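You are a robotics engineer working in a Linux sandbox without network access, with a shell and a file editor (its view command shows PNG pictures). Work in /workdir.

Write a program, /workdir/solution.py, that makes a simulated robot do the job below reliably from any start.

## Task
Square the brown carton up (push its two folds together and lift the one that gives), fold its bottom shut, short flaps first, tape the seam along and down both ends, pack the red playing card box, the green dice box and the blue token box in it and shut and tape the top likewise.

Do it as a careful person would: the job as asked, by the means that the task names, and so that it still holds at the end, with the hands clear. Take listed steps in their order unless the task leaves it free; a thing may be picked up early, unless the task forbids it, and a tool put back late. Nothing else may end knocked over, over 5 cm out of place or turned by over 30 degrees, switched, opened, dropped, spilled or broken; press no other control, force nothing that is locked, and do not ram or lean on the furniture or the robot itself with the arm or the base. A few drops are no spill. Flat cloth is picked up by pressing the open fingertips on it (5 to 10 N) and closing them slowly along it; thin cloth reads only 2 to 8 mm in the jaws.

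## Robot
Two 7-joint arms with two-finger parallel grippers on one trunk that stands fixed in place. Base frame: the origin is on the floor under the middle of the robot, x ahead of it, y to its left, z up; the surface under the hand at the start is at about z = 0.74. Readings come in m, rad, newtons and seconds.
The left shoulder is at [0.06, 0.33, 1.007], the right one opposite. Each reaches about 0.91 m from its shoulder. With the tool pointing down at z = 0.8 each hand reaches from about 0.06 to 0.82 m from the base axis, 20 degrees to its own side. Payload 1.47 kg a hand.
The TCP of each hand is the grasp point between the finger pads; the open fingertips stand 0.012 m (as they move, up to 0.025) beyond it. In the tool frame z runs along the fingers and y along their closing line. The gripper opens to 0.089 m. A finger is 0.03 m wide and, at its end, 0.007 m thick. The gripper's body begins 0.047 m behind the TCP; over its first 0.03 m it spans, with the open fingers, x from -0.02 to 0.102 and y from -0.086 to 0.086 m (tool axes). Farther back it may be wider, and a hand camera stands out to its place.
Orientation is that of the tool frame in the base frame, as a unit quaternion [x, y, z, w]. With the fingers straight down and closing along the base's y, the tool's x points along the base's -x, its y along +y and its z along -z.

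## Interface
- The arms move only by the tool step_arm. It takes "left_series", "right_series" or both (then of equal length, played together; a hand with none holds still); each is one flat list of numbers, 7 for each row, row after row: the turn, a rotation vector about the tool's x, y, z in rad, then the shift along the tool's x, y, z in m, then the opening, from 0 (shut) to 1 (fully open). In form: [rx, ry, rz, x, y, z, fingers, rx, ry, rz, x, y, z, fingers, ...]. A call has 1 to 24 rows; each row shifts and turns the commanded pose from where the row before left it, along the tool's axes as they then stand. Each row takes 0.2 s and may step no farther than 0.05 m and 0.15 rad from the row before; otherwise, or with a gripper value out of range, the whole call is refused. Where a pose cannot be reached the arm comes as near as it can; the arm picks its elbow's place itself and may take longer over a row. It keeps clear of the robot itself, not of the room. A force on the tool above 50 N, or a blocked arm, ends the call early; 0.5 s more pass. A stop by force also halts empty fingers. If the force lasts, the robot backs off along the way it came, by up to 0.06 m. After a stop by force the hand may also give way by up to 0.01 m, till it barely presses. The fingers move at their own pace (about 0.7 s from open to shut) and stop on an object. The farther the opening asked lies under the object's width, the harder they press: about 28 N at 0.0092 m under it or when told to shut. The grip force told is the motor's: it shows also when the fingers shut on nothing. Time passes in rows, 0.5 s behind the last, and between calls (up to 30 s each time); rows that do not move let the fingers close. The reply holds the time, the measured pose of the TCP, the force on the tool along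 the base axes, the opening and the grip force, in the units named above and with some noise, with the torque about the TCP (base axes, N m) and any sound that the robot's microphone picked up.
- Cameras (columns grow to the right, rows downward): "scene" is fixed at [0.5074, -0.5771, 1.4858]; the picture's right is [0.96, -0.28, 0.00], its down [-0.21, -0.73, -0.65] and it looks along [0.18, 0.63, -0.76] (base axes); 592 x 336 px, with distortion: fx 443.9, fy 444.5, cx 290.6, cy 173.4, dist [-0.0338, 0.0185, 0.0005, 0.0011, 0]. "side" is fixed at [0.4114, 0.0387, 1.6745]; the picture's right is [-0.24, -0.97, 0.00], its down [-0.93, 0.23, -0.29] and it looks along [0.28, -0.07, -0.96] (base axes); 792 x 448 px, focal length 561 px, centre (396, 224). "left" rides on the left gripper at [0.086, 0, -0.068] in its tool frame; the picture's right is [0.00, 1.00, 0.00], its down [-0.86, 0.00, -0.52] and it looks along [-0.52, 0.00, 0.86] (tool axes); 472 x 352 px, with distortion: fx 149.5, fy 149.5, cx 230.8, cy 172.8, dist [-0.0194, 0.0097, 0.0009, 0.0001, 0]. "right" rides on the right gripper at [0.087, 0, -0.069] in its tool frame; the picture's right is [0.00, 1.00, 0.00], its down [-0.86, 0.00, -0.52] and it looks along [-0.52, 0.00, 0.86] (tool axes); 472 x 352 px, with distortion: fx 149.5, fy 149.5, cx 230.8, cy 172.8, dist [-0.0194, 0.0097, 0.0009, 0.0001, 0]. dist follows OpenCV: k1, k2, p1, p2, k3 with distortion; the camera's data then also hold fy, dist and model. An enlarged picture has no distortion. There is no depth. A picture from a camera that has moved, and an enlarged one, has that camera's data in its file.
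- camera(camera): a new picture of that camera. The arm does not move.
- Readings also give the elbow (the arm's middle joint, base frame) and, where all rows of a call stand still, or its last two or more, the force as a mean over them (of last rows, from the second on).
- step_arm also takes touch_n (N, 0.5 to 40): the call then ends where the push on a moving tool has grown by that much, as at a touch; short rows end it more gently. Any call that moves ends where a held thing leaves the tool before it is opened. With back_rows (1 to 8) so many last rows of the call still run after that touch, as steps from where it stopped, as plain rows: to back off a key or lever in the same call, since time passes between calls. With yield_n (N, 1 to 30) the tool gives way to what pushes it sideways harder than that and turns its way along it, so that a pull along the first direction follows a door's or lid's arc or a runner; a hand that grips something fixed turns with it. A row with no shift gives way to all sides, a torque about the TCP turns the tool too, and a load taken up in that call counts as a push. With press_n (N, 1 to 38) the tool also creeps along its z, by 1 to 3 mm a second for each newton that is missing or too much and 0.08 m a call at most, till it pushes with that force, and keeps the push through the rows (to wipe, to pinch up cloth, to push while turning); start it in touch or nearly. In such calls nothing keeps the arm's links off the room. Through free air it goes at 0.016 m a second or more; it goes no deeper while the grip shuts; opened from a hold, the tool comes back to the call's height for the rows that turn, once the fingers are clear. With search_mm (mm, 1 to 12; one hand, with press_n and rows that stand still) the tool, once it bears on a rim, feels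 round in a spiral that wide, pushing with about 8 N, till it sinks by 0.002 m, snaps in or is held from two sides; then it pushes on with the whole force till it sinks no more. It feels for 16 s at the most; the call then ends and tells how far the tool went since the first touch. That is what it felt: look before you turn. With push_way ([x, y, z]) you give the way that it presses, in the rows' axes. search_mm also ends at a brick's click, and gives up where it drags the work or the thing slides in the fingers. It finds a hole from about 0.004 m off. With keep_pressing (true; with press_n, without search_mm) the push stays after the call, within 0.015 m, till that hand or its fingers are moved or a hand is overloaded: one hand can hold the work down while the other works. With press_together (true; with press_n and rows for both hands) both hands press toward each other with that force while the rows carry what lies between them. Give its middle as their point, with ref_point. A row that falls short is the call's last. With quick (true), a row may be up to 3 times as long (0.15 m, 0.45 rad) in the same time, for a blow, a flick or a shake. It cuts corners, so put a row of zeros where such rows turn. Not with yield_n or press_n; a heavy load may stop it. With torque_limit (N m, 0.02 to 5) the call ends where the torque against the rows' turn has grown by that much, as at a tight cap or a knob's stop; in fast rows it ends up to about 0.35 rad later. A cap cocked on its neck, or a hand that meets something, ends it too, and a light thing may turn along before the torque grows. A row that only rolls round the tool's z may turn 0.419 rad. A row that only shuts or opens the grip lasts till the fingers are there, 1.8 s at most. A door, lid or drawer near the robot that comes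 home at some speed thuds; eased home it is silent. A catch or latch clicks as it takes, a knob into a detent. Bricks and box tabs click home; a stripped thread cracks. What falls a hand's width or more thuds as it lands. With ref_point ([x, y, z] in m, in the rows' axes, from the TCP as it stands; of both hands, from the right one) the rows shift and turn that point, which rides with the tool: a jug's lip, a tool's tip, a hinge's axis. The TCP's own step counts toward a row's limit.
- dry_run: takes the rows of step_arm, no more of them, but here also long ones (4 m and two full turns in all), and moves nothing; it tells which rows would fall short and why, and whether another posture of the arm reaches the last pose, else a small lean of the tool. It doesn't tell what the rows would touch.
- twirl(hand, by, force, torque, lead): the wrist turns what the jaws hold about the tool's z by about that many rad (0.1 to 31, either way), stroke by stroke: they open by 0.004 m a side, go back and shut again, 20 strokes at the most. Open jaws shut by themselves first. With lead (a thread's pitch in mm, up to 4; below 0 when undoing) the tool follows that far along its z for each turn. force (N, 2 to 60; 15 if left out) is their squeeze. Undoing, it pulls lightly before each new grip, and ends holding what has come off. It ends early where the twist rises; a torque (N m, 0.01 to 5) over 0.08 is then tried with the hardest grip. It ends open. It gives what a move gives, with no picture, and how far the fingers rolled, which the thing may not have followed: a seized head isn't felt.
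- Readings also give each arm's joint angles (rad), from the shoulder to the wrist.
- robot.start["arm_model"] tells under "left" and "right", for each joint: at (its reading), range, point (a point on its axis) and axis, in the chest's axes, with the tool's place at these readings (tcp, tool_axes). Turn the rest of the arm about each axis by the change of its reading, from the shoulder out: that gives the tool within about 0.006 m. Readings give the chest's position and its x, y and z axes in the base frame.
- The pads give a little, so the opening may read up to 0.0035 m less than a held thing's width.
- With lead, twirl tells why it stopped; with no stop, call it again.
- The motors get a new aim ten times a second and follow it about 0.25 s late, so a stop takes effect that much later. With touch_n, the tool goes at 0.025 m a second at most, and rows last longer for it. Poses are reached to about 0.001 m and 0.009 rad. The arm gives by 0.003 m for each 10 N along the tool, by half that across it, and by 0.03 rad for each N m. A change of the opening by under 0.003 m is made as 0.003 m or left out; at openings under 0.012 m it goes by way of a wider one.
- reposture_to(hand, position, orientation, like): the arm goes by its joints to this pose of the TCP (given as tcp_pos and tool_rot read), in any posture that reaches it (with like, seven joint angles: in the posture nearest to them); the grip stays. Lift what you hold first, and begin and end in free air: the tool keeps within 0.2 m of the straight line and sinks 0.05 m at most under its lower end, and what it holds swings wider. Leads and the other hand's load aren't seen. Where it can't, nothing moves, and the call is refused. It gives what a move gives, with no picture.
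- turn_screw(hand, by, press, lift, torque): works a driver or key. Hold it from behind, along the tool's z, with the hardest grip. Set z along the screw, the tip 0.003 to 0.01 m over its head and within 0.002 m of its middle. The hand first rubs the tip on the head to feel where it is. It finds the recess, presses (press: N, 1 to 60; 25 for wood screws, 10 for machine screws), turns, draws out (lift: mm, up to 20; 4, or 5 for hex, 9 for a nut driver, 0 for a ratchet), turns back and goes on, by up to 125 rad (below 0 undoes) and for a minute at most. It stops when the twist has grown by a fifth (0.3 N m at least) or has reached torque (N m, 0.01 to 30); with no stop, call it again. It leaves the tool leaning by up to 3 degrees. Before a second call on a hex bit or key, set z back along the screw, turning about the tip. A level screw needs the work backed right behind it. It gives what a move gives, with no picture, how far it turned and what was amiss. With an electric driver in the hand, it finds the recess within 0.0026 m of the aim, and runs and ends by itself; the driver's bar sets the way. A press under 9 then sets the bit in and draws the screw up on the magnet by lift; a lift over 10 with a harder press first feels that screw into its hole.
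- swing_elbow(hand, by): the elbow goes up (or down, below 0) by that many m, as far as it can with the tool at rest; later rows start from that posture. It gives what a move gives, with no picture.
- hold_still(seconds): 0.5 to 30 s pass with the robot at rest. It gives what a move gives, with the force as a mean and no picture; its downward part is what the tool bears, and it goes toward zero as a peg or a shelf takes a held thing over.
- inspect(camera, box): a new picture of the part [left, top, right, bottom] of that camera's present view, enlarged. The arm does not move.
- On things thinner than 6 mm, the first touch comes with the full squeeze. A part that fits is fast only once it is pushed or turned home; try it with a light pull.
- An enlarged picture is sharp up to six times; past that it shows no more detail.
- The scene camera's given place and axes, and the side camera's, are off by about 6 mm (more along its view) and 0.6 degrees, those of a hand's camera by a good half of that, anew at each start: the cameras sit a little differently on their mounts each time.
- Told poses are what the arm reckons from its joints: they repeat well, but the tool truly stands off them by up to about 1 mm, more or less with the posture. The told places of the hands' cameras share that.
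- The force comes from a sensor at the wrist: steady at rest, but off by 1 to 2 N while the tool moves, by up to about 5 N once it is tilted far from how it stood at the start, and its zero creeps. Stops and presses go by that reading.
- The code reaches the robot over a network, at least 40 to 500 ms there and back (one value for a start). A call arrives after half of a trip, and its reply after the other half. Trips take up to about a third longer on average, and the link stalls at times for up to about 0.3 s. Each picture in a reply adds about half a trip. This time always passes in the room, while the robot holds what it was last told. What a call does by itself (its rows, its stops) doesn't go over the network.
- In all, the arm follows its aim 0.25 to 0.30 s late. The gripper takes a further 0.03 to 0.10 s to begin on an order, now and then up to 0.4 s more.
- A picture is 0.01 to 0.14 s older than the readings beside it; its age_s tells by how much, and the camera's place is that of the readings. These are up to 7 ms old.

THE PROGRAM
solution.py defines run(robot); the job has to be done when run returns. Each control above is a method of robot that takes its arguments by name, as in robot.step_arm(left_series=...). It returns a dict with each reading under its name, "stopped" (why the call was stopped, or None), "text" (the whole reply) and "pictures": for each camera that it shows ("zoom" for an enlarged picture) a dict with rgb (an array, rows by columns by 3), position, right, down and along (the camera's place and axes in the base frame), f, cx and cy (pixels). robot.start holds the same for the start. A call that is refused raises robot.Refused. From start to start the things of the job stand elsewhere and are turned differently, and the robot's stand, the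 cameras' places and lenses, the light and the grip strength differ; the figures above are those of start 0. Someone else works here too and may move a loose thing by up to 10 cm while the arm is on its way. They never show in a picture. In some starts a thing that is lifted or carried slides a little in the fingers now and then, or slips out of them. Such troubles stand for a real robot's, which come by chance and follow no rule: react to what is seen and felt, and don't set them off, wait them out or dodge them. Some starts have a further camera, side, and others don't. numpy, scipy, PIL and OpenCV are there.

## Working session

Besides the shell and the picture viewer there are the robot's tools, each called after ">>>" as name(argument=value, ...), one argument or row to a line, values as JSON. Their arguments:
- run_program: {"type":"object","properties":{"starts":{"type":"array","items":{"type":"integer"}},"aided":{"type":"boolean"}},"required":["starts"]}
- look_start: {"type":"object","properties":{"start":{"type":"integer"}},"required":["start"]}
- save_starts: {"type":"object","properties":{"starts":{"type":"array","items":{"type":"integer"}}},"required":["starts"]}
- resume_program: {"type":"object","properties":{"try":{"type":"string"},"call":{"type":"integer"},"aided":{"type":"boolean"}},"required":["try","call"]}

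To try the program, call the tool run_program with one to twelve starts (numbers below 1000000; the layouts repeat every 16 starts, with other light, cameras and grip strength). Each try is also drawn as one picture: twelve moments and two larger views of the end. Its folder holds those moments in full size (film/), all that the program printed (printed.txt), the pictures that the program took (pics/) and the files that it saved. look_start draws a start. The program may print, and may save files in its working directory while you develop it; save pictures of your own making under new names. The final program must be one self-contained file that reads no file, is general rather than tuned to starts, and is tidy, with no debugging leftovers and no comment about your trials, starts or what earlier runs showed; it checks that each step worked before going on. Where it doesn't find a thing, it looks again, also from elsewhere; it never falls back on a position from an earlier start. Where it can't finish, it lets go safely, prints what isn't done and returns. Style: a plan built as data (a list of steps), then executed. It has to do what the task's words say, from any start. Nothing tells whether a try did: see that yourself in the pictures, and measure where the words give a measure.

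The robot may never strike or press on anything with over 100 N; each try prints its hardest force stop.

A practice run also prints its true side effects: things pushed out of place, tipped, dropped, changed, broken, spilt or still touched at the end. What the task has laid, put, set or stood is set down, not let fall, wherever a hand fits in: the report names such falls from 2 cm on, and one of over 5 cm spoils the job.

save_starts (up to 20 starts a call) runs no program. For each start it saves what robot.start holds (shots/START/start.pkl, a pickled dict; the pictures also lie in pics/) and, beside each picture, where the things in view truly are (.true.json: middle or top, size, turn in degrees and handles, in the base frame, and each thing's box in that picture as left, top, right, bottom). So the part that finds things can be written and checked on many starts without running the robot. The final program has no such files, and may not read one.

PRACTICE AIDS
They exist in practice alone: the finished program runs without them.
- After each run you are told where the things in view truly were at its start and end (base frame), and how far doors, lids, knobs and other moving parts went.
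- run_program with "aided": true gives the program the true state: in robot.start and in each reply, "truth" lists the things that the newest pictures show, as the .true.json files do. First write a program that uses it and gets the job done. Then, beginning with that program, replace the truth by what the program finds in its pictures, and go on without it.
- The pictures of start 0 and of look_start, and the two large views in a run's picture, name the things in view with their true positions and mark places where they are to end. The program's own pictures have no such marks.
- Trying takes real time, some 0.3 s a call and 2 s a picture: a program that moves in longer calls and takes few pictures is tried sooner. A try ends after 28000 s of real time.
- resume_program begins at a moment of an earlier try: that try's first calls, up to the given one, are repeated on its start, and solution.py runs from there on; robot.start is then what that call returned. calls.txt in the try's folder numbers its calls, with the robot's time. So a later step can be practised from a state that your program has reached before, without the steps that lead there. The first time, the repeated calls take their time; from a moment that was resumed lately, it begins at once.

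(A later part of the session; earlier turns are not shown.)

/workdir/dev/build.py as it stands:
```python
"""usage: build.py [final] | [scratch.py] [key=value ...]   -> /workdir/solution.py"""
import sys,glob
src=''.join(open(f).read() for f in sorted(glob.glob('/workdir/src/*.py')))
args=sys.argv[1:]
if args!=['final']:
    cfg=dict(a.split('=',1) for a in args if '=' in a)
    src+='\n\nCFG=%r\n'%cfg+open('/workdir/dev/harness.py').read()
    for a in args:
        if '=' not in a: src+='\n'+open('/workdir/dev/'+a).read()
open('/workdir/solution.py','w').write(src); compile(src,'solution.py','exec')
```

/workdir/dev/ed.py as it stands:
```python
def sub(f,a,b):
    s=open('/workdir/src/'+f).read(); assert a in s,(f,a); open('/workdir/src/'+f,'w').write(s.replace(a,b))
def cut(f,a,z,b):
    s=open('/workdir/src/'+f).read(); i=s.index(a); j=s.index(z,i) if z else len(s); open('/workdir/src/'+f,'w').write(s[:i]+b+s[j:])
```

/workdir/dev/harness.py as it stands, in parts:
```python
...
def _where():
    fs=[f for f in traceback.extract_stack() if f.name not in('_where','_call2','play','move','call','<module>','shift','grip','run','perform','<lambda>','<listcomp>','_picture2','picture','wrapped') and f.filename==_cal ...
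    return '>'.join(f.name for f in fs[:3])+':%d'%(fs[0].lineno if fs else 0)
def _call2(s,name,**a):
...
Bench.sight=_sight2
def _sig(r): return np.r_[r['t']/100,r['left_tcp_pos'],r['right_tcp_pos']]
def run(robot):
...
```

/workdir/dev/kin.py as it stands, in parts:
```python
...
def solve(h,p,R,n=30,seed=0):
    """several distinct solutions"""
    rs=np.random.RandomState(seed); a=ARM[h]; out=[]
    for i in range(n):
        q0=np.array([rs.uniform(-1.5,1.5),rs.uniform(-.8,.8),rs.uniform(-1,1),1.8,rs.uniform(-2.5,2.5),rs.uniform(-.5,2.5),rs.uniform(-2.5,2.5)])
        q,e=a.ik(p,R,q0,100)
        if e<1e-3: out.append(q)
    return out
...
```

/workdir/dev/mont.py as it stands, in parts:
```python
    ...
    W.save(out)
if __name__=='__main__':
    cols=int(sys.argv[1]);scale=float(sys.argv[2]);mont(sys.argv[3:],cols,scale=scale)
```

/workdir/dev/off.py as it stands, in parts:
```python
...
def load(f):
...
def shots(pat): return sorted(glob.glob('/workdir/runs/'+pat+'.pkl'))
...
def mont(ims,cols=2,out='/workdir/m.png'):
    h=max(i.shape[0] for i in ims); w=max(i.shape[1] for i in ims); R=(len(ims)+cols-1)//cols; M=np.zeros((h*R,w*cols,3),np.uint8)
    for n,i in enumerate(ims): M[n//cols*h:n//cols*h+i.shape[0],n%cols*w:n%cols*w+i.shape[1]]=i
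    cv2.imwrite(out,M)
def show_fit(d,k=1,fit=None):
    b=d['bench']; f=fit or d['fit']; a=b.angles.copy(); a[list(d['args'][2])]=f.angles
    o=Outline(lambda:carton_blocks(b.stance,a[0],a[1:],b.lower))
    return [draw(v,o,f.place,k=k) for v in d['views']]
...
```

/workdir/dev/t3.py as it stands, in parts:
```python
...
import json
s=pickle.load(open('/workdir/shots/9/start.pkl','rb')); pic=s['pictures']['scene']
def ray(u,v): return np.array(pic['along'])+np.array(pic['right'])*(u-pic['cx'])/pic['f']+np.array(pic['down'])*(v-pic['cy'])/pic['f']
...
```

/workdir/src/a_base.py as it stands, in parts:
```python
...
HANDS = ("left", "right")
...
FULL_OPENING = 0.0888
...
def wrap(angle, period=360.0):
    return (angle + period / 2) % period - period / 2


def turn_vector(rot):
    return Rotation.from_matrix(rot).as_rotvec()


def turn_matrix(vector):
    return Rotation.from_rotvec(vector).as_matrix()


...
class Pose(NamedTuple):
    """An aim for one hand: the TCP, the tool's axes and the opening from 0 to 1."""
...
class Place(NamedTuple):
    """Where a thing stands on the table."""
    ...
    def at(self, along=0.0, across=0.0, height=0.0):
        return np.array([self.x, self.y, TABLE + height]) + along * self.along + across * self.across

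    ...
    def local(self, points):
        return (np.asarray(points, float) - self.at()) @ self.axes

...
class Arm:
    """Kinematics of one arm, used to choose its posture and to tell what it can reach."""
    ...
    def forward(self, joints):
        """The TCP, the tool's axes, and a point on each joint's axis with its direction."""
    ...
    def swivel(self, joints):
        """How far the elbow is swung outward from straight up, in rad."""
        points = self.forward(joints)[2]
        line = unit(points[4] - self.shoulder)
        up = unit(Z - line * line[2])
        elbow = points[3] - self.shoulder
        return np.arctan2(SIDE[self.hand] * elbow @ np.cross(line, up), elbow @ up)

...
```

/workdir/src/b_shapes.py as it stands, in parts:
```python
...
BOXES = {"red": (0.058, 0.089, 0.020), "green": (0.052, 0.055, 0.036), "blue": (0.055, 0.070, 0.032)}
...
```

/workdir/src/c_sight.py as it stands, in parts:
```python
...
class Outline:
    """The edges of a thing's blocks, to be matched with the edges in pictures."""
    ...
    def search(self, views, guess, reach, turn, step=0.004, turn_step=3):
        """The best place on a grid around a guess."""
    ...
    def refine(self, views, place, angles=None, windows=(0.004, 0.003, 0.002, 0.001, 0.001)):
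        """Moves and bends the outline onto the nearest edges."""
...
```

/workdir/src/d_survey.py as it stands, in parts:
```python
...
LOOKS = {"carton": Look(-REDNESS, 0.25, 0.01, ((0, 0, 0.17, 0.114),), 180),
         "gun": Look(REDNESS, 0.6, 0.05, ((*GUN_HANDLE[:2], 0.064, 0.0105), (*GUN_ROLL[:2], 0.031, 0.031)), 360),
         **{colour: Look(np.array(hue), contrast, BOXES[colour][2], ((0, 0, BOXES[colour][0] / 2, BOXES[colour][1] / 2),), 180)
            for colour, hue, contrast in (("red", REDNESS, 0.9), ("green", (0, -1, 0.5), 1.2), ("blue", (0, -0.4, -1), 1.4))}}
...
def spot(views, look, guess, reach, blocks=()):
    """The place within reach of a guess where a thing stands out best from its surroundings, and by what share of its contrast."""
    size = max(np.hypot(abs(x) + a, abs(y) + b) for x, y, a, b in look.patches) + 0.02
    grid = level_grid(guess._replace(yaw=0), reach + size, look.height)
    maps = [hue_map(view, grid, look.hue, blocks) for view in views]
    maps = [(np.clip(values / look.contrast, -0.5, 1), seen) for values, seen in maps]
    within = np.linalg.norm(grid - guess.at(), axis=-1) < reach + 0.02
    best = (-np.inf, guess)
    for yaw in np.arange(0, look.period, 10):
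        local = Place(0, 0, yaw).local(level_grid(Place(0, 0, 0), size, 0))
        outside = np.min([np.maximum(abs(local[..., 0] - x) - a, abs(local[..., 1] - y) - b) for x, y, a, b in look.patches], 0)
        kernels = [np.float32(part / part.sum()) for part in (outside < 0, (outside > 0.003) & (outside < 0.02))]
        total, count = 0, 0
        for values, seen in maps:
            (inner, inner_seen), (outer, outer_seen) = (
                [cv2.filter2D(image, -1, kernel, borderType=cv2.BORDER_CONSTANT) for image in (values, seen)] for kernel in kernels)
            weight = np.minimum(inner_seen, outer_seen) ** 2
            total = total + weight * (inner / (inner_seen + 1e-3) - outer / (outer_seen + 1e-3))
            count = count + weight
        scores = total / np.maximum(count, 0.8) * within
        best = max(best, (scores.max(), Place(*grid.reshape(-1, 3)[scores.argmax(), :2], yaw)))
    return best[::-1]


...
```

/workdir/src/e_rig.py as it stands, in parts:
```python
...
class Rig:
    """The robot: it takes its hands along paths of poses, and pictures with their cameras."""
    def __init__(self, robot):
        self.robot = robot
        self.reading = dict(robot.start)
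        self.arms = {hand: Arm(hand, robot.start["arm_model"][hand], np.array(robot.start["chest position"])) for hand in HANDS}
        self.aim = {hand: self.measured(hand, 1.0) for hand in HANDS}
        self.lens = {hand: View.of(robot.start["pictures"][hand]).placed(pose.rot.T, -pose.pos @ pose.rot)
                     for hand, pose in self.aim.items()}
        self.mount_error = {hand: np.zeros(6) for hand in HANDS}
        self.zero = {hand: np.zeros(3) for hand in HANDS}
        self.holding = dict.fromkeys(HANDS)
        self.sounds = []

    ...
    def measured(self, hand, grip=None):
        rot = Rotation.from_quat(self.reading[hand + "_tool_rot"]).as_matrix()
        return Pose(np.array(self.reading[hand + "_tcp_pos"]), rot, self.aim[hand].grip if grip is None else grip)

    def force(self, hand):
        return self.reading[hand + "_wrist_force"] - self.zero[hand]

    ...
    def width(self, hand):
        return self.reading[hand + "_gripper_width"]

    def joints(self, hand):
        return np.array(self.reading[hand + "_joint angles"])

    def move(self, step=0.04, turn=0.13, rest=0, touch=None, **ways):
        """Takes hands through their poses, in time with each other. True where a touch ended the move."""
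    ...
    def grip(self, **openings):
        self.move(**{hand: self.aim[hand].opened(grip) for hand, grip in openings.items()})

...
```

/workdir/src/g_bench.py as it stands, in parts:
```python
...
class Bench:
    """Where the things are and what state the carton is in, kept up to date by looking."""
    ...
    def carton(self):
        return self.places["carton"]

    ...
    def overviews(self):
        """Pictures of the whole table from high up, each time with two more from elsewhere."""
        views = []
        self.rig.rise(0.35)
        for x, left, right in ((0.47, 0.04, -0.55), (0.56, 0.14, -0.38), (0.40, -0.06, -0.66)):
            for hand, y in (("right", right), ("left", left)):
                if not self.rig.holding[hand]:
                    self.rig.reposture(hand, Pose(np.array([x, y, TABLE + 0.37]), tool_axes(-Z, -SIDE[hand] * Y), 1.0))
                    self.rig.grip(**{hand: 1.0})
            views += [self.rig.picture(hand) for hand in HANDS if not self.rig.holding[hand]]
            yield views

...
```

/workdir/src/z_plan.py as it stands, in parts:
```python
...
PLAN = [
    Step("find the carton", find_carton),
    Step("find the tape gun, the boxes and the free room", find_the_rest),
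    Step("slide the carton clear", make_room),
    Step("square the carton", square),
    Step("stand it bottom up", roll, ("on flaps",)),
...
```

View /workdir/m.png

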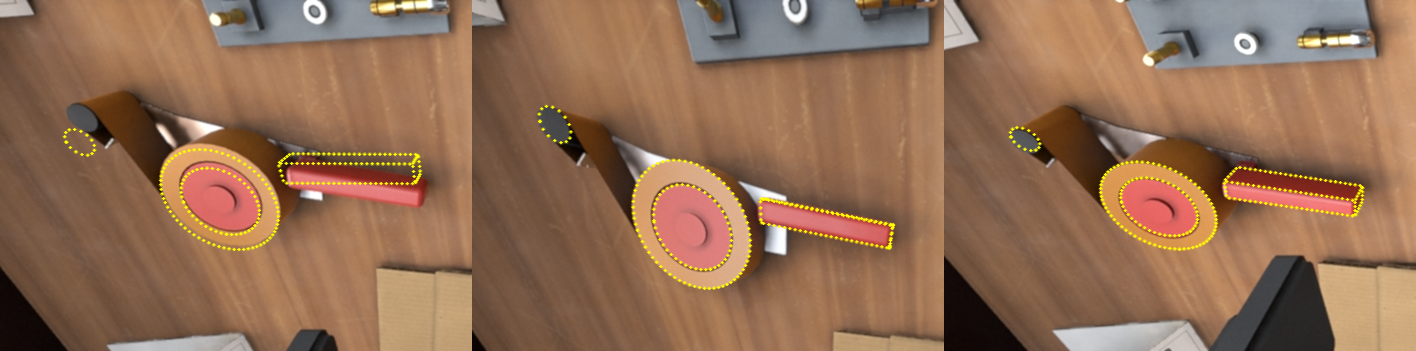

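```bash
cd /workdir/dev; python - <<'E'
from off import *
for f in shots('040*/shot*gun'):
    d=load(f); b=d['bench']; V=d['views']; o=Outline(gun_blocks,spacing=.005); t=time.time()
    p,c=spot(V,LOOKS['gun'],b.places['gun'],.025); print(p,c,time.time()-t)
    q=o.search(V,p,.012,12,.003,4); print(q,time.time()-t); print(o.refine(V,q),time.time()-t)
    print(o.refine(V,p))
E
```

```text
Place(x=np.float64(0.526), y=np.float64(-0.654), yaw=np.int64(350)) -0.0 0.20763254165649414
Place(x=np.float64(0.514), y=np.float64(-0.651), yaw=np.float64(350.0)) 0.34639644622802734
Fit(place=Place(x=np.float64(0.5097780180873731), y=np.float64(-0.6517485164468083), yaw=np.float64(349.97893903248354)), angles=array([], dtype=float64), support=np.float32(0.5194597)) 0.3578462600708008
Fit(place=Place(x=np.float64(0.533242897033439), y=np.float64(-0.6505740990932823), yaw=np.float64(350.4146356842431)), angles=array([], dtype=float64), support=np.float32(0.39538336))
Place(x=np.float64(0.522), y=np.float64(-0.654), yaw=np.int64(350)) 0.0 0.19228076934814453
Place(x=np.float64(0.516), y=np.float64(-0.642), yaw=np.float64(362.0)) 0.31580209732055664
Fit(place=Place(x=np.float64(0.5152719455688887), y=np.float64(-0.6419620939244901), yaw=np.float64(362.1046922919269)), angles=array([], dtype=float64), support=np.float32(0.35669756)) 0.32492566108703613
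Fit(place=Place(x=np.float64(0.522337467802844), y=np.float64(-0.6555075216036281), yaw=np.float64(349.7507373521895)), angles=array([], dtype=float64), support=np.float32(0.16303168))
Place(x=np.float64(0.522), y=np.float64(-0.654), yaw=np.int64(350)) -0.0 0.19492197036743164
Place(x=np.float64(0.516), y=np.float64(-0.657), yaw=np.float64(342.0)) 0.3202955722808838
Fit(place=Place(x=np.float64(0.5180509555848641), y=np.float64(-0.657521801096909), yaw=np.float64(341.8822825299362)), angles=array([], dtype=float64), support=np.float32(0.3216887)) 0.33013367652893066
Fit(place=Place(x=np.float64(0.5213196686299753), y=np.float64(-0.6564905009581454), yaw=np.float64(349.65186966045115)), angles=array([], dtype=float64), support=np.float32(0.26560587))
```

```bash
cd /workdir/dev; python - <<'E'
from ed import *
sub('d_survey.py','np.linalg.norm(grid - guess.at(), axis=-1)','np.linalg.norm(grid - guess.at(height=look.height), axis=-1)')
sub('g_bench.py','''                    self.rig.grip(**{hand: 1.0})
''','')
E
python - <<'E'
import json,glob,numpy as np
for s in range(16):
    T={}
    for f in glob.glob(f'/workdir/shots/{s}/pics/*.true.json'):
        d=json.load(open(f))
        for t in (d if isinstance(d,list) else d.get('things')):
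            if 'carton' not in t['name'] and 'box' not in t['name']: T[t['name'],tuple(t.get('centre',t.get('top')))]=t
    print(s,[(k[0],k[1]) for k in T])
E
sed -i "s/:%d'%(fs\[0\].lineno if fs else 0)/'/" harness.py; cd /workdir; python dev/build.py tries=1 && echo ok
```

```text
0 []
1 [('red tape gun', (0.602, -0.492, 0.769))]
2 []
3 [('red tape gun', (0.505, -0.681, 0.769)), ('valve spool', (0.307, -0.804, 0.764)), ('white washer', (0.387, -0.824, 0.758))]
4 [('red tape gun', (0.535, -0.432, 0.769))]
5 [('red tape gun', (0.488, -0.652, 0.769))]
6 []
7 [('red tape gun', (0.401, -0.65, 0.769))]
8 []
9 [('red tape gun', (0.72, -0.455, 0.769)), ('valve spool', (0.561, -0.615, 0.764))]
10 []
11 []
12 []
13 [('red tape gun', (0.484, -0.533, 0.769))]
14 []
15 []
ok
```

>>> resume_program(
  try="040_start9",
  call=16,
  aided=true,
)

```text
start 9: the program ran to its end; ended at 125 s after 59 calls; force stops 0; side effects: prize carton right is still touched; prize carton left is still touched; picture: runs/041_start9/film.png
truly, at the start (base frame, m): brown carton middle [0.554, -0.09, 0.742], turned -97.0 degrees; red playing card box middle [0.437, 0.085, 0.75], turned 177.0 degrees; brown carton inside top [0.515, -0.085, 0.813], turned -97.0 degrees; green dice box middle [0.586, 0.078, 0.758], turned -167.0 degrees; blue token box middle [0.704, 0.138, 0.756], turned 75.0 degrees; brown carton back wall middle [0.536, -0.229, 0.751], turned to 178.0 degrees (shut 90.0, open 0.0); brown carton back bottom flap middle [0.455, -0.219, 0.751], turned to 0.0 degrees (shut 90.0, open 0.0); brown carton back top flap middle [0.616, -0.24, 0.751], turned to 0.0 degrees (shut 90.0, open 0.0); brown carton right top flap middle [0.609, -0.269, 0.744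], turned to -0.0 degrees (shut 90.0, open 0.0); brown carton left wall middle [0.558, -0.06, 0.748], turned to 2.0 degrees (shut 90.0, open 0.0); brown carton front bottom flap middle [0.473, -0.08, 0.742], turned to 0.0 degrees (shut 90.0, open 0.0); brown carton front top flap middle [0.635, -0.101, 0.742], turned to 0.0 degrees (shut 90.0, open 0.0); brown carton left bottom flap middle [0.481, -0.05, 0.748], turned to 0.0 degrees (shut 90.0, open 0.0); brown carton left top flap middle [0.635, -0.07, 0.748], turned to 0.0 degrees (shut 90.0, open 0.0); red tape gun middle [0.72, -0.455, 0.769], turned -10.0 degrees; valve spool middle [0.561, -0.615, 0.764], turned -87.0 degrees
truly, at the end (base frame, m): brown carton middle [0.482, -0.184, 0.81], turned -89.0 degrees; red playing card box middle [0.437, 0.085, 0.75], turned 177.0 degrees; brown carton inside top [0.467, -0.199, 0.889], turned -89.0 degrees; green dice box middle [0.586, 0.078, 0.758], turned -167.0 degrees; blue token box middle [0.704, 0.138, 0.756], turned 75.0 degrees; brown carton left wall middle [0.503, -0.085, 0.897], turned to 99.3 degrees (shut 90.0, open 0.0); brown carton right wall middle [0.506, -0.285, 0.859], turned to 99.3 degrees (shut 90.0, open 0.0); brown carton left bottom flap middle [0.429, -0.091, 0.922], turned to 0.0 degrees (shut 90.0, open 0.0); brown carton right bottom flap middle [0.433, -0.291, 0.883], turned to -0.0 degrees (shut 90.0, open 0.0); brown carton left top flap middle [0.576, -0.079, 0.873], turned to 0.0 degrees (shut 90.0, open 0.0); brown carton right top flap middle [0.579, -0.279, 0.834], turned to -0.0 degrees (shut 90.0, open 0.0); brown carton back wall middle [0.527, -0.186, 0.946], turned to 80.7 degrees (shut 90.0, open 0.0); brown carton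 back bottom flap middle [0.45, -0.192, 0.972], turned to 0.0 degrees (shut 90.0, open 0.0); brown carton back top flap middle [0.604, -0.18, 0.92], turned to 0.0 degrees (shut 90.0, open 0.0); brown carton front bottom flap middle [0.405, -0.19, 0.835], turned to 0.0 degrees (shut 90.0, open 0.0); brown carton front top flap middle [0.559, -0.177, 0.784], turned to 0.1 degrees (shut 90.0, open 0.0)
truly, parts that move: brown carton back wall turns from 90 (shut) to 0 (open) degrees: 178 at the start, 47.7 to 178 on the way, 80.7 at the end; brown carton back bottom flap turns from 90 (shut) to 0 (open) degrees: 0 at the start, 0 to 0 on the way, 0 at the end; brown carton back top flap turns from 90 (shut) to 0 (open) degrees: 0 at the start, 0 to 0 on the way, 0 at the end; brown carton right top flap turns from 90 (shut) to 0 (open) degrees: -0 at the start, -0 to -0 on the way, -0 at the end; brown carton left wall turns from 90 (shut) to 0 (open) degrees: 2 at the start, 2 to 132.3 on the way, 99.3 at the end; brown carton front bottom flap turns from 90 (shut) to 0 (open) degrees: 0 at the start, 0 to 0 on the way, 0 at the end; brown carton front top flap turns from 90 (shut) to 0 (open) degrees: 0 at the start, 0 to 0.1 on the way, 0.1 at the end; brown carton left bottom flap turns from 90 (shut) to 0 (open) degrees: 0 at the start, 0 to 0 on the way, 0 at the end
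stand it bottom up: a hand cannot reach its place
t reach its place

During handling of the above exception, another exception occurred:

Traceback (most recent call last):
  File "solution.py", line 1354, in run
    if not perform(bench,PLAN[i]): print('GAVE UP',i,PLAN[i].title); break
           ~~~~~~~^^^^^^^^^^^^^^^
  File "solution.py", line 1269, in perform
    let_go(bench)
    ~~~~~~^^^^^^^
  File "solution.py", line 1258, in let_go
    bench.rig.rise(0.3)
    ~~~~~~~~~~~~~~^^^^^
  File "solution.py", line 763, in rise
    self.move(**low)
    ~~~~~~~~~^^^^^^^
  File "solution.py", line 683, in move
    return self.play({hand: path[1:] + path[-1:] * rest for hand, path in paths.items()}, touch)
           ~~~~~~~~~^^^^^^^^^^^^^^^^^^^^^^^^^^^^^^^^^^^^^^^^^^^^^^^^^^^^^^^^^^^^^^^^^^^^^^^^^^^^
  File "solution.py", line 699, in play
    raise Failure("a hand cannot reach its place")
<run_path>.Failure: a hand cannot reach its place

1@16 2@25 3@42 4@65 t 124 real 250
```

```bash
cd /workdir; cat runs/041_start9/log.txt | cut -c1-330 | sed 's/  */ /g'
```

```text
16 resumed 0.2430_0.5476_-0.0335_1.0593_0.5466_-0.2934_1.0600.st [ 0.248 0.5475 -0.0336 1.0593 0.5466 -0.2937 1.0592]
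16 ===== 1 find the tape gun, the boxes and the free room
17 t26 find_the_rest>seek>overviews L F[ 0. -0.3 -0.5] w88.8 e0.8 sw45 q[-0.7 1.7 1. ] R F[ 0.1 0.3 -0.6] w88.8 e1.7 sw-2 q[0. 1.5 0.7] 
18 t27 find_the_rest>seek>overviews R F[ 0. -0.1 -0.1] w88.8 e269.3 sw11 q[-0.1 1.5 1.2] 
19 t30 find_the_rest>seek>overviews L F[ 0. 0. -0.3] w88.8 e89.7 sw14 q[-0.2 1.5 2.3] 
22 SIGHT gun True [ 0.722 -0.453 -9.746] err ?
23 SIGHT red True [ 0.437 0.085 -2.539] err -0.4 -0.2 0.5
24 SIGHT green True [ 0.585 0.078 12.848] err -0.5 -0.1 -0.2
25 SIGHT blue True [ 0.703 0.138 75.053] err -1.5 0.1 0.1
25 ===== 2 slide the carton clear
26 t45 make_room>view_carton>stand_by L F[ 0.1 -0.1 0.2] w88.8 e0.9 sw32 q[-0.3 1.1 2.2] R F[ 0.8 -0.4 0.1] w88.8 e2.2 sw-2 q[0.3 1. 1.4] 
28 FIT lying n2 at [ 0.546 -0.158 -97.3 ] sup 0.68 {} ERR 0.7 1.2 0.2 z -67.3 | walls 2 flaps [0, 0, 0, 0] 0.4s
29 t47 make_room L F[ 0.2 -0.2 -0.3] w0.0 e1.2 sw22 q[-0.6 0.7 2.6] R F[ 0.2 0.6 -0.2] w0.0 e1.6 sw8 q[-0.3 0.5 1.8] 
31 FIT lying n2 at [ 0.545 -0.159 -97.363] sup 0.74 {} ERR 0.2 0.9 0.1 z -67.3 | walls 2 flaps [0, 0, 0, 0] 0.4s
32 t50 make_room L F[ 0.2 -0.1 0.2] w0.0 e0.9 sw22 q[-0.8 0.5 2.7] R F[ 0.4 0.6 -0.1] w0.0 e1.6 sw-8 q[0.8 0.1 1. ] 
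33 t52 make_room>bear L F[0.1 0. 2.2] w0.0 e1.3 sw22 q[-0.9 0.4 2.7] R F[ 0.2 -0.1 2.3] w0.0 e2.3 sw-8 q[0.8 0.1 1. ] 
34 t53 make_room>bear L F[-0.4 0.5 4. ] w0.0 e2.4 sw22 q[-0.9 0.4 2.7] R F[-0.9 0.2 5. ] w0.0 e3.2 sw-8 q[0.8 0.1 1. ] 
35 t54 make_room>bear L F[-1.2 0.9 5.5] w0.0 e2.7 sw22 q[-0.9 0.4 2.7] R F[-1.1 0.3 5.7] w0.0 e3.6 sw-8 q[0.8 0.1 1. ] 
36 t57 make_room L F[0.3 2. 5.1] w0.0 e3.4 sw22 q[-0.9 0.5 2.9] R F[0.6 1.9 3.8] w0.0 e4.7 sw-6 q[0.9 0.1 0.7] 
37 t59 make_room>view_carton>stand_by L F[-0.1 0. -0.4] w0.0 e2.0 sw21 q[-0.6 0.7 2.7] R F[-0.1 -0.1 0. ] w0.0 e1.0 sw17 q[-0.5 0.5 1.8] 
38 t61 make_room>view_carton>stand_by L F[ 0. 0.3 -0.4] w88.8 e0.6 sw32 q[-0.4 1. 2.2] R F[ 0.4 -0.9 0.2] w88.3 e1.2 sw-1 q[0.3 1. 1.4] 
40 FIT lying n2 at [ 0.567 -0.138 -85.313] sup 0.16 {} ERR 63.6 99.7 3.8 z -67.1 | walls 2 flaps [0, None, 0, 0] 0.4s
42 FIT lying n2 at [ 0.504 -0.237 -89.123] sup 0.73 {} ERR 0.4 0.3 0.1 z -67.2 | walls 2 flaps [0, 0, 0, 0] 1.5s
42 ===== 3 square the carton
43 t66 square>view_carton>stand_by L F[-0.1 0.1 -0.2] w88.8 e1.8 sw29 q[-0.4 0.9 2.5] R F[ 0. -0.8 0.1] w88.3 e1.2 sw-5 q[0.4 1.1 1.1] 
45 FIT lying n2 at [ 0.504 -0.236 -89.212] sup 0.68 {} ERR 0.3 1.1 0.0 z -67.3 | walls 2 flaps [0, 0, 0, 0] 0.5s
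46 t68 square L F[ 0. 0.3 -0.4] w0.0 e0.7 sw26 q[-0.5 0.9 2.6] R F[-0.4 -0.8 0. ] w0.0 e0.5 sw-19 q[0.6 1. 0.9] 
48 FIT lying n2 at [ 0.504 -0.235 -89.24 ] sup 0.65 {} ERR 0.0 2.0 -0.0 z -67.3 | walls 2 flaps [0, 0, 0, 0] 0.5s
49 t71 square L F[-1.1 -0.4 1. ] w0.0 e0.5 sw27 q[-0.6 0.7 2.6] R F[-0.4 -0.6 0.2] w0.0 e1.2 sw-26 q[0.8 0.8 0.7] 
50 t74 square>break_folds>bear L F[-0.1 10.9 2.8] w0.0 e6.9 sw28 q[-0.6 0.8 2.7] R F[ 0.1 -8.8 -0.3] w0.0 e5.3 sw-25 q[0.8 0.8 0.7] 
51 t75 square>break_folds>bear L F[0.1 8. 1.8] w0.0 e5.4 sw28 q[-0.6 0.8 2.7] R F[-0.2 -6.9 0. ] w0.0 e4.3 sw-25 q[0.8 0.8 0.7] 
52 t77 square>break_folds L F[-1.6 13. 3.8] w0.0 e7.9 sw28 q[-0.6 0.8 2.7] R F[ 0.2 -11. -0.3] w0.0 e7.1 sw-24 q[0.8 0.8 0.7] 
53 t78 square>break_folds>bear L F[-3.9 32.6 11.9] w0.0 e20.7 sw28 q[-0.6 0.8 2.7] R F[ 0. -28. 2.6] w0.0 e20.8 sw-24 q[0.8 0.8 0.8] 
54 t81 square>break_folds L F[2.3 6.5 1.2] w0.0 e5.1 sw27 q[-0.6 0.8 2.7] R F[ 0.5 -6.8 1.3] w0.0 e4.6 sw-20 q[0.6 0.9 0.9] 
55 t86 square L F[ 1.2 4.5 -1.5] w0.0 e2.8 sw35 q[-0.6 0.4 2.5] R F[-0.6 -1.2 8.8] w0.0 e5.5 sw-20 q[0.4 1. 1.4] 
56 t87 square L F[ 1.9 3.7 -1.3] w0.0 e2.6 sw36 q[-0.6 0.4 2.5] R F[ 0.1 -1. 7.4] w0.0 e5.0 sw-20 q[0.4 1. 1.4] 
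57 t88 square R F[-3.4 -0.8 12.7] w0.0 e6.8 sw-20 q[0.4 1. 1.4] 
58 t92 square L F[ 0.9 0.6 -1. ] w0.0 e1.2 sw41 q[-0.3 0.8 2.2] 
59 t97 square R F[0.2 0.4 1. ] w0.0 e1.6 sw-24 q[0.5 0.9 1.5] 
60 t102 square R F[-3.6 0.4 10.2] w0.0 e4.7 sw-19 q[0.4 1. 1.4] 
61 t103 square R F[-0.2 0.5 -0.4] w0.0 e1.3 sw-20 q[0.4 1. 1.4] 
62 t104 square>view_carton>stand_by R F[-0.3 0.2 -0.5] w0.0 e2.0 sw-21 q[0.4 1.1 1.4] 
63 t106 square>view_carton>stand_by L F[ 0.9 0.6 -1.5] w88.8 e1.1 sw32 q[-0.4 1. 2.5] R F[ 0.4 -0.1 -0.1] w88.3 e1.6 sw-12 q[0.5 1.2 1.2] 
65 FIT lying n2 at [ 0.503 -0.188 -89.188] sup 0.48 {0: 89} ERR 0.5 -9.1 -0.1 z -0.7 | walls 81 flaps [0, 0, 0, 0] 1.3s
65 ===== 4 stand it bottom up
66 t110 roll>view_carton>stand_by L F[ 1.2 0.9 -1.2] w88.8 e0.9 sw33 q[-0.4 1. 2.5] R F[ 0.3 -0.2 0. ] w88.3 e0.9 sw-9 q[0.4 1.2 1.2] 
68 FIT lying n2 at [ 0.502 -0.187 -88.83 ] sup 0.46 {} ERR -0.0 -8.5 0.3 z -0.7 | walls 81 flaps [0, 0, 0, 0] 0.5s
69 t117 roll L F[ 0.9 0.5 -0.8] w30.8 e0.7 sw106 q[ 0.6 -1.1 3. ] R F[ 1.2 -0.9 1.2] w31.5 e1.0 sw3 q[1.3 1.3 2.7] 
71 FIT lying n2 at [ 0.503 -0.191 -88.919] sup 0.49 {} ERR 0.5 -12.1 0.2 z -0.7 | walls 81 flaps [0, 0, 0, 0] 0.4s
72 t119 roll L F[ 0.9 0.4 -0.6] w30.8 e0.9 sw113 q[ 0.3 -1.1 3. ] R F[ 1.2 -0.9 1. ] w31.5 e1.0 sw19 q[1.3 1. 2.5] 
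73 t122 roll>bear L F[-0.8 10. -0.1] w31.5 e4.4 sw113 q[ 0.3 -1.1 3. ] R F[ 1.2 -8.3 3.7] w32.4 e6.9 sw18 q[1.4 0.9 2.5] 
74 t124 roll L F[-0.4 8.6 -0.6] w30.8 e37.8 sw110 q[ 1. -1.1 3.1] R F[ 0.6 -8.6 -0.5] w32.0 e63.2 sw5 q[1.2 1.1 3.1] TEXT right hand out of reach, approached as far as the arm can: row 7 (row 7: joint 7 at its end (1 is at the shoulder); short by 0.007 m and 0.07 rad)
75 t124 let_go>rise L F[-0.1 6.5 -0.1] w30.8 e96.7 sw109 q[ 1. -1.1 3.1] R F[ 0.5 -6.2 -1.2] w31.5 e132.9 sw3 q[1.2 1.1 3.1] TEXT right hand out of reach, approached as far as the arm can: row 1 (row 1: joint 7 at its end (1 is at the shoulder); short by 0.03 m and 0.0 rad)
```

```bash
cd /workdir/dev
cat > fake.py <<'E'
"""kinematic dry run: python fake.py layouts [v] [stop=n]"""
from off import *
import traceback
L=pickle.load(open('/workdir/dev/layouts.pkl','rb'))
START=pickle.load(open('/workdir/shots/9/start.pkl','rb'))
WEIGHT=np.ones(7); LOGS=[]; VERB='v' in sys.argv
class Fake:
    class Refused(Exception): pass
    def __init__(s):
        s.start=START; s.arms={h:Arm(h,START['arm_model'][h],np.array(START['chest position'])) for h in HANDS}
        s.q={h:np.array(START[h+'_joint angles']) for h in HANDS}; s.g=dict(left=1,right=1); s.t=0
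        s.cmd={h:s.arms[h].forward(s.q[h])[:2] for h in HANDS}; s.start=dict(START,**s.reply())
    def reply(s,text=''):
        r=dict(t=s.t,text=text,stopped=None)
        for h in HANDS:
            p,R=s.arms[h].forward(s.q[h])[:2]
            r.update({h+'_tcp_pos':p,h+'_tool_rot':Rotation.from_matrix(R).as_quat(),h+'_wrist_force':np.zeros(3),h+'_gripper_width':s.g[h]*FULL_OPENING,h+'_joint angles':s.q[h]})
        return r
    def where(s): return '>'.join([f.name for f in traceback.extract_stack() if f.filename=='<string>' and f.name not in('play','move','call','shift','grip','perform','<lambda>')][:3])
    def note(s,h):
        a=s.arms[h]; q=s.q[h]; p,R,P,_=a.forward(q)
        LOGS.append(dict(w=s.w,h=h,q=q,sw=np.degrees(a.swivel(q)),P=P,pose=Pose(p,R,s.g[h]),room=np.minimum(q-a.limits[:,0],a.limits[:,1]-q)))
        if s.check: s.check(LOGS[-1])
    check=None
    def step_arm(s,**a):
        rows={h:np.reshape(a[h+'_series'],(-1,7)) for h in HANDS if h+'_series' in a}; s.w=s.where()
        for i in range(len(next(iter(rows.values())))):
            s.t+=.2
            for h,r in rows.items():
                p,R=s.cmd[h]; p,R=s.cmd[h]=p+R@r[i,3:6],R@turn_matrix(r[i,:3]); s.g[h]+=np.clip(r[i,6]-s.g[h],-.28,.28); arm=s.arms[h]; q=s.q[h]
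                for k in range(25):
                    pos,rot,P,A=arm.forward(q); e=np.r_[p-pos,turn_vector(R@rot.T)]
                    if np.linalg.norm(e)<2e-4: break
                    J=np.vstack([np.cross(A,pos-P).T,A.T])*WEIGHT; dq=WEIGHT*(J.T@np.linalg.solve(J@J.T+1e-4*np.eye(6),e))
                    q=np.clip(q+dq*min(1,.1/abs(dq).max()),arm.limits[:,0],arm.limits[:,1])
                s.q[h]=q; s.note(h)
                if np.linalg.norm(e)>.004:
                    print('   SHORT',s.w,h,np.round(q,1)); s.cmd[h]=(pos,rot); return s.reply('out of reach')
        s.t+=.7; s.say(rows); return s.reply()
    def say(s,hs):
        if VERB: print(s.w,*['%s sw%.0f %s'%(h[0],np.degrees(s.arms[h].swivel(s.q[h])),np.round(s.q[h],1)) for h in hs])
    def reposture_to(s,hand,position,orientation,like):
        s.w=s.where(); q0=s.q[hand]
        for k in np.linspace(0,1,9)[1:]: s.q[hand]=q0+k*(np.array(like)-q0); s.note(hand)
        s.cmd[hand]=s.arms[hand].forward(s.q[hand])[:2]; s.t+=3; s.say([hand]); return s.reply()
def layout(n):
    l=L[n]; b=Bench(Rig(Fake())); b.front=Place(*l['front']); b.places={k:Place(*l[k]) for k in('leaflet','gun','carton',*BOXES)}
    b.places['carton']=b.carton._replace(yaw=wrap(b.carton.yaw+90)-90); b.leftmost=max(b.front.local(b.places[k].at())[1] for k in BOXES); return b
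Bench.sight_carton=lambda *a,**k:True; Bench.sight=lambda *a,**k:True; Rig.picture=lambda *a,**k:None
def _bear(s,poses_at,gap,*a): s.move(**poses_at(max(gap,-.004))); return gap
Rig.bear=_bear
if __name__=='__main__':
    b=layout(9); next(b.overviews())
    for st in PLAN[2:5]: st.action(b,*st.arguments)
E
python -c "
import pickle;L=pickle.load(open('layouts.pkl','rb'));print(L[9])
import pickle;S=pickle.load(open('/workdir/shots/9/start.pkl','rb'));print(S['arm_model']['left']['range'])"; python fake.py v 2>&1 | tail -32 | sed 's/  */ /g'; python - <<'E'
from off import *
mont(show_fit(load(shots('041*/shot_0065*')[0]))+show_fit(load(shots('041*/shot_0071*')[0])))
E
```

```text
{'front': (np.float64(0.3953830409034373), np.float64(-0.23433260304563144), np.float64(4.0)), 'leaflet': (np.float64(0.8194055562814777), np.float64(-0.022622268836564374), np.float64(6.0)), 'gun': (0.72, -0.455, -10.0), 'carton': (np.float64(0.5454691459616398), np.float64(-0.15947823061489255), -97.0), 'red': (0.437, 0.085, 177.0), 'green': (0.586, 0.078, -167.0), 'blue': (0.704, 0.138, 75.0)}
[[-3.05433, 3.05433], [-2.02458, 2.05949], [-3.05433, 3.05433], [-0.05236, 3.15905], [-3.05433, 3.05433], [-1.65806, 3.10669], [-3.05433, 3.05433]]
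make_room l sw23 [ 0. 0.7 0.6 1.9 -0.9 0.5 2.8] r sw-9 [ 0.7 0.3 -0.6 2.5 0.9 0.1 0.9]
make_room l sw23 [ 0.2 0.7 0.6 1.9 -0.9 0.5 2.9] r sw-8 [ 0.6 0.3 -0.6 2.5 0.9 0.1 0.7]
make_room>view_carton>stand_by l sw23 [-0. 0.5 0.9 1.9 -0.6 0.7 2.7] r sw18 [ 0.8 -0.3 -1. 2.5 -0.5 0.6 1.8]
make_room>view_carton>stand_by l sw33 [-0.3 0.7 1. 1.6 -0.4 1.1 2.2] r sw-6 [ 1.4 0.1 -1.5 2.1 0.4 1. 1.4]
make_room l sw22 [-0.2 0.5 0.9 1.9 -0.6 0.7 2.6] r sw-20 [ 1.9 0.3 -1.8 2.4 0.6 0.5 1.2]
make_room l sw23 [-0. 0.7 0.6 1.9 -0.9 0.5 2.7] r sw-14 [ 1. 0.3 -0.8 2.5 1. 0.2 0.9]
make_room l sw23 [ 0. 0.7 0.6 1.9 -0.9 0.5 2.8] r sw-14 [ 0.9 0.4 -0.7 2.4 1.1 0.2 0.8]
make_room l sw23 [ 0.2 0.7 0.6 1.9 -0.9 0.5 2.9] r sw-12 [ 0.8 0.3 -0.8 2.5 1.1 0.2 0.6]
make_room>view_carton>stand_by l sw23 [-0. 0.5 0.9 1.9 -0.6 0.7 2.7] r sw-23 [ 1.9 0.4 -2. 2.5 0.7 0.6 0.9]
make_room>view_carton>stand_by l sw33 [-0.3 0.7 1. 1.6 -0.4 1. 2.2] r sw-6 [ 1.4 0.1 -1.5 2.1 0.4 1. 1.4]
make_room l sw22 [-0.2 0.5 0.9 1.9 -0.6 0.7 2.6] r sw-20 [ 1.9 0.3 -1.8 2.5 0.6 0.5 1.2]
make_room l sw23 [-0. 0.7 0.6 1.9 -0.9 0.5 2.7] r sw-14 [ 1. 0.3 -0.8 2.5 1. 0.2 0.9]
make_room l sw23 [ 0. 0.7 0.6 1.9 -0.9 0.5 2.8] r sw-14 [ 0.9 0.4 -0.7 2.4 1. 0.2 0.8]
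make_room l sw23 [ 0.2 0.7 0.6 1.9 -0.9 0.5 2.9] r sw-12 [ 0.8 0.3 -0.8 2.5 1.1 0.2 0.6]
make_room>view_carton>stand_by l sw23 [-0. 0.5 0.9 1.9 -0.6 0.7 2.7] r sw-23 [ 1.9 0.4 -2. 2.5 0.7 0.6 0.9]
make_room>view_carton>stand_by l sw33 [-0.3 0.7 1. 1.6 -0.4 1. 2.2] r sw6 [ 1.6 -0.1 -1.7 2.1 0.2 1. 1.6]
make_room l sw22 [-0.2 0.5 0.9 1.9 -0.6 0.7 2.6] r sw10 [ 1.1 -0.2 -1. 2.5 -0.4 0.5 1.9]
make_room l sw23 [-0. 0.7 0.6 1.9 -0.9 0.5 2.7] r sw-10 [ 0.8 0.3 -0.6 2.5 0.8 0.2 1. ]
make_room l sw22 [ 0. 0.7 0.6 1.9 -0.9 0.5 2.8] r sw-10 [ 0.8 0.3 -0.6 2.5 0.9 0.1 0.9]
make_room l sw23 [ 0.2 0.7 0.6 1.9 -0.9 0.5 2.9] r sw-8 [ 0.6 0.3 -0.6 2.5 0.9 0.1 0.7]
make_room>view_carton>stand_by l sw23 [-0. 0.5 0.9 1.9 -0.6 0.7 2.7] r sw18 [ 0.8 -0.4 -1. 2.5 -0.5 0.6 1.8]
make_room>view_carton>stand_by l sw33 [-0.3 0.7 1. 1.6 -0.4 1. 2.2] r sw6 [ 1.6 -0.1 -1.6 2.1 0.2 1. 1.6]
make_room l sw22 [-0.2 0.5 0.9 1.9 -0.6 0.7 2.6] r sw10 [ 1.1 -0.2 -1. 2.5 -0.4 0.5 1.9]
make_room l sw23 [-0. 0.7 0.6 1.9 -0.9 0.5 2.7] r sw-10 [ 0.8 0.3 -0.6 2.5 0.8 0.2 1. ]
make_room l sw22 [ 0. 0.7 0.6 1.9 -0.9 0.5 2.8] r sw-10 [ 0.8 0.3 -0.6 2.5 0.9 0.1 0.9]
make_room l sw23 [ 0.2 0.7 0.6 1.9 -0.9 0.5 2.9] r sw-8 [ 0.6 0.3 -0.6 2.5 0.9 0.1 0.7]
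Traceback (most recent call last):
 File "/workdir/dev/fake.py", line 54, in <module>
 for st in PLAN[2:5]: st.action(b,*st.arguments)
 ~~~~~~~~~^^^^^^^^^^^^^^^^^
 File "<string>", line 1131, in make_room
off.Failure: the carton does not follow the hands
```

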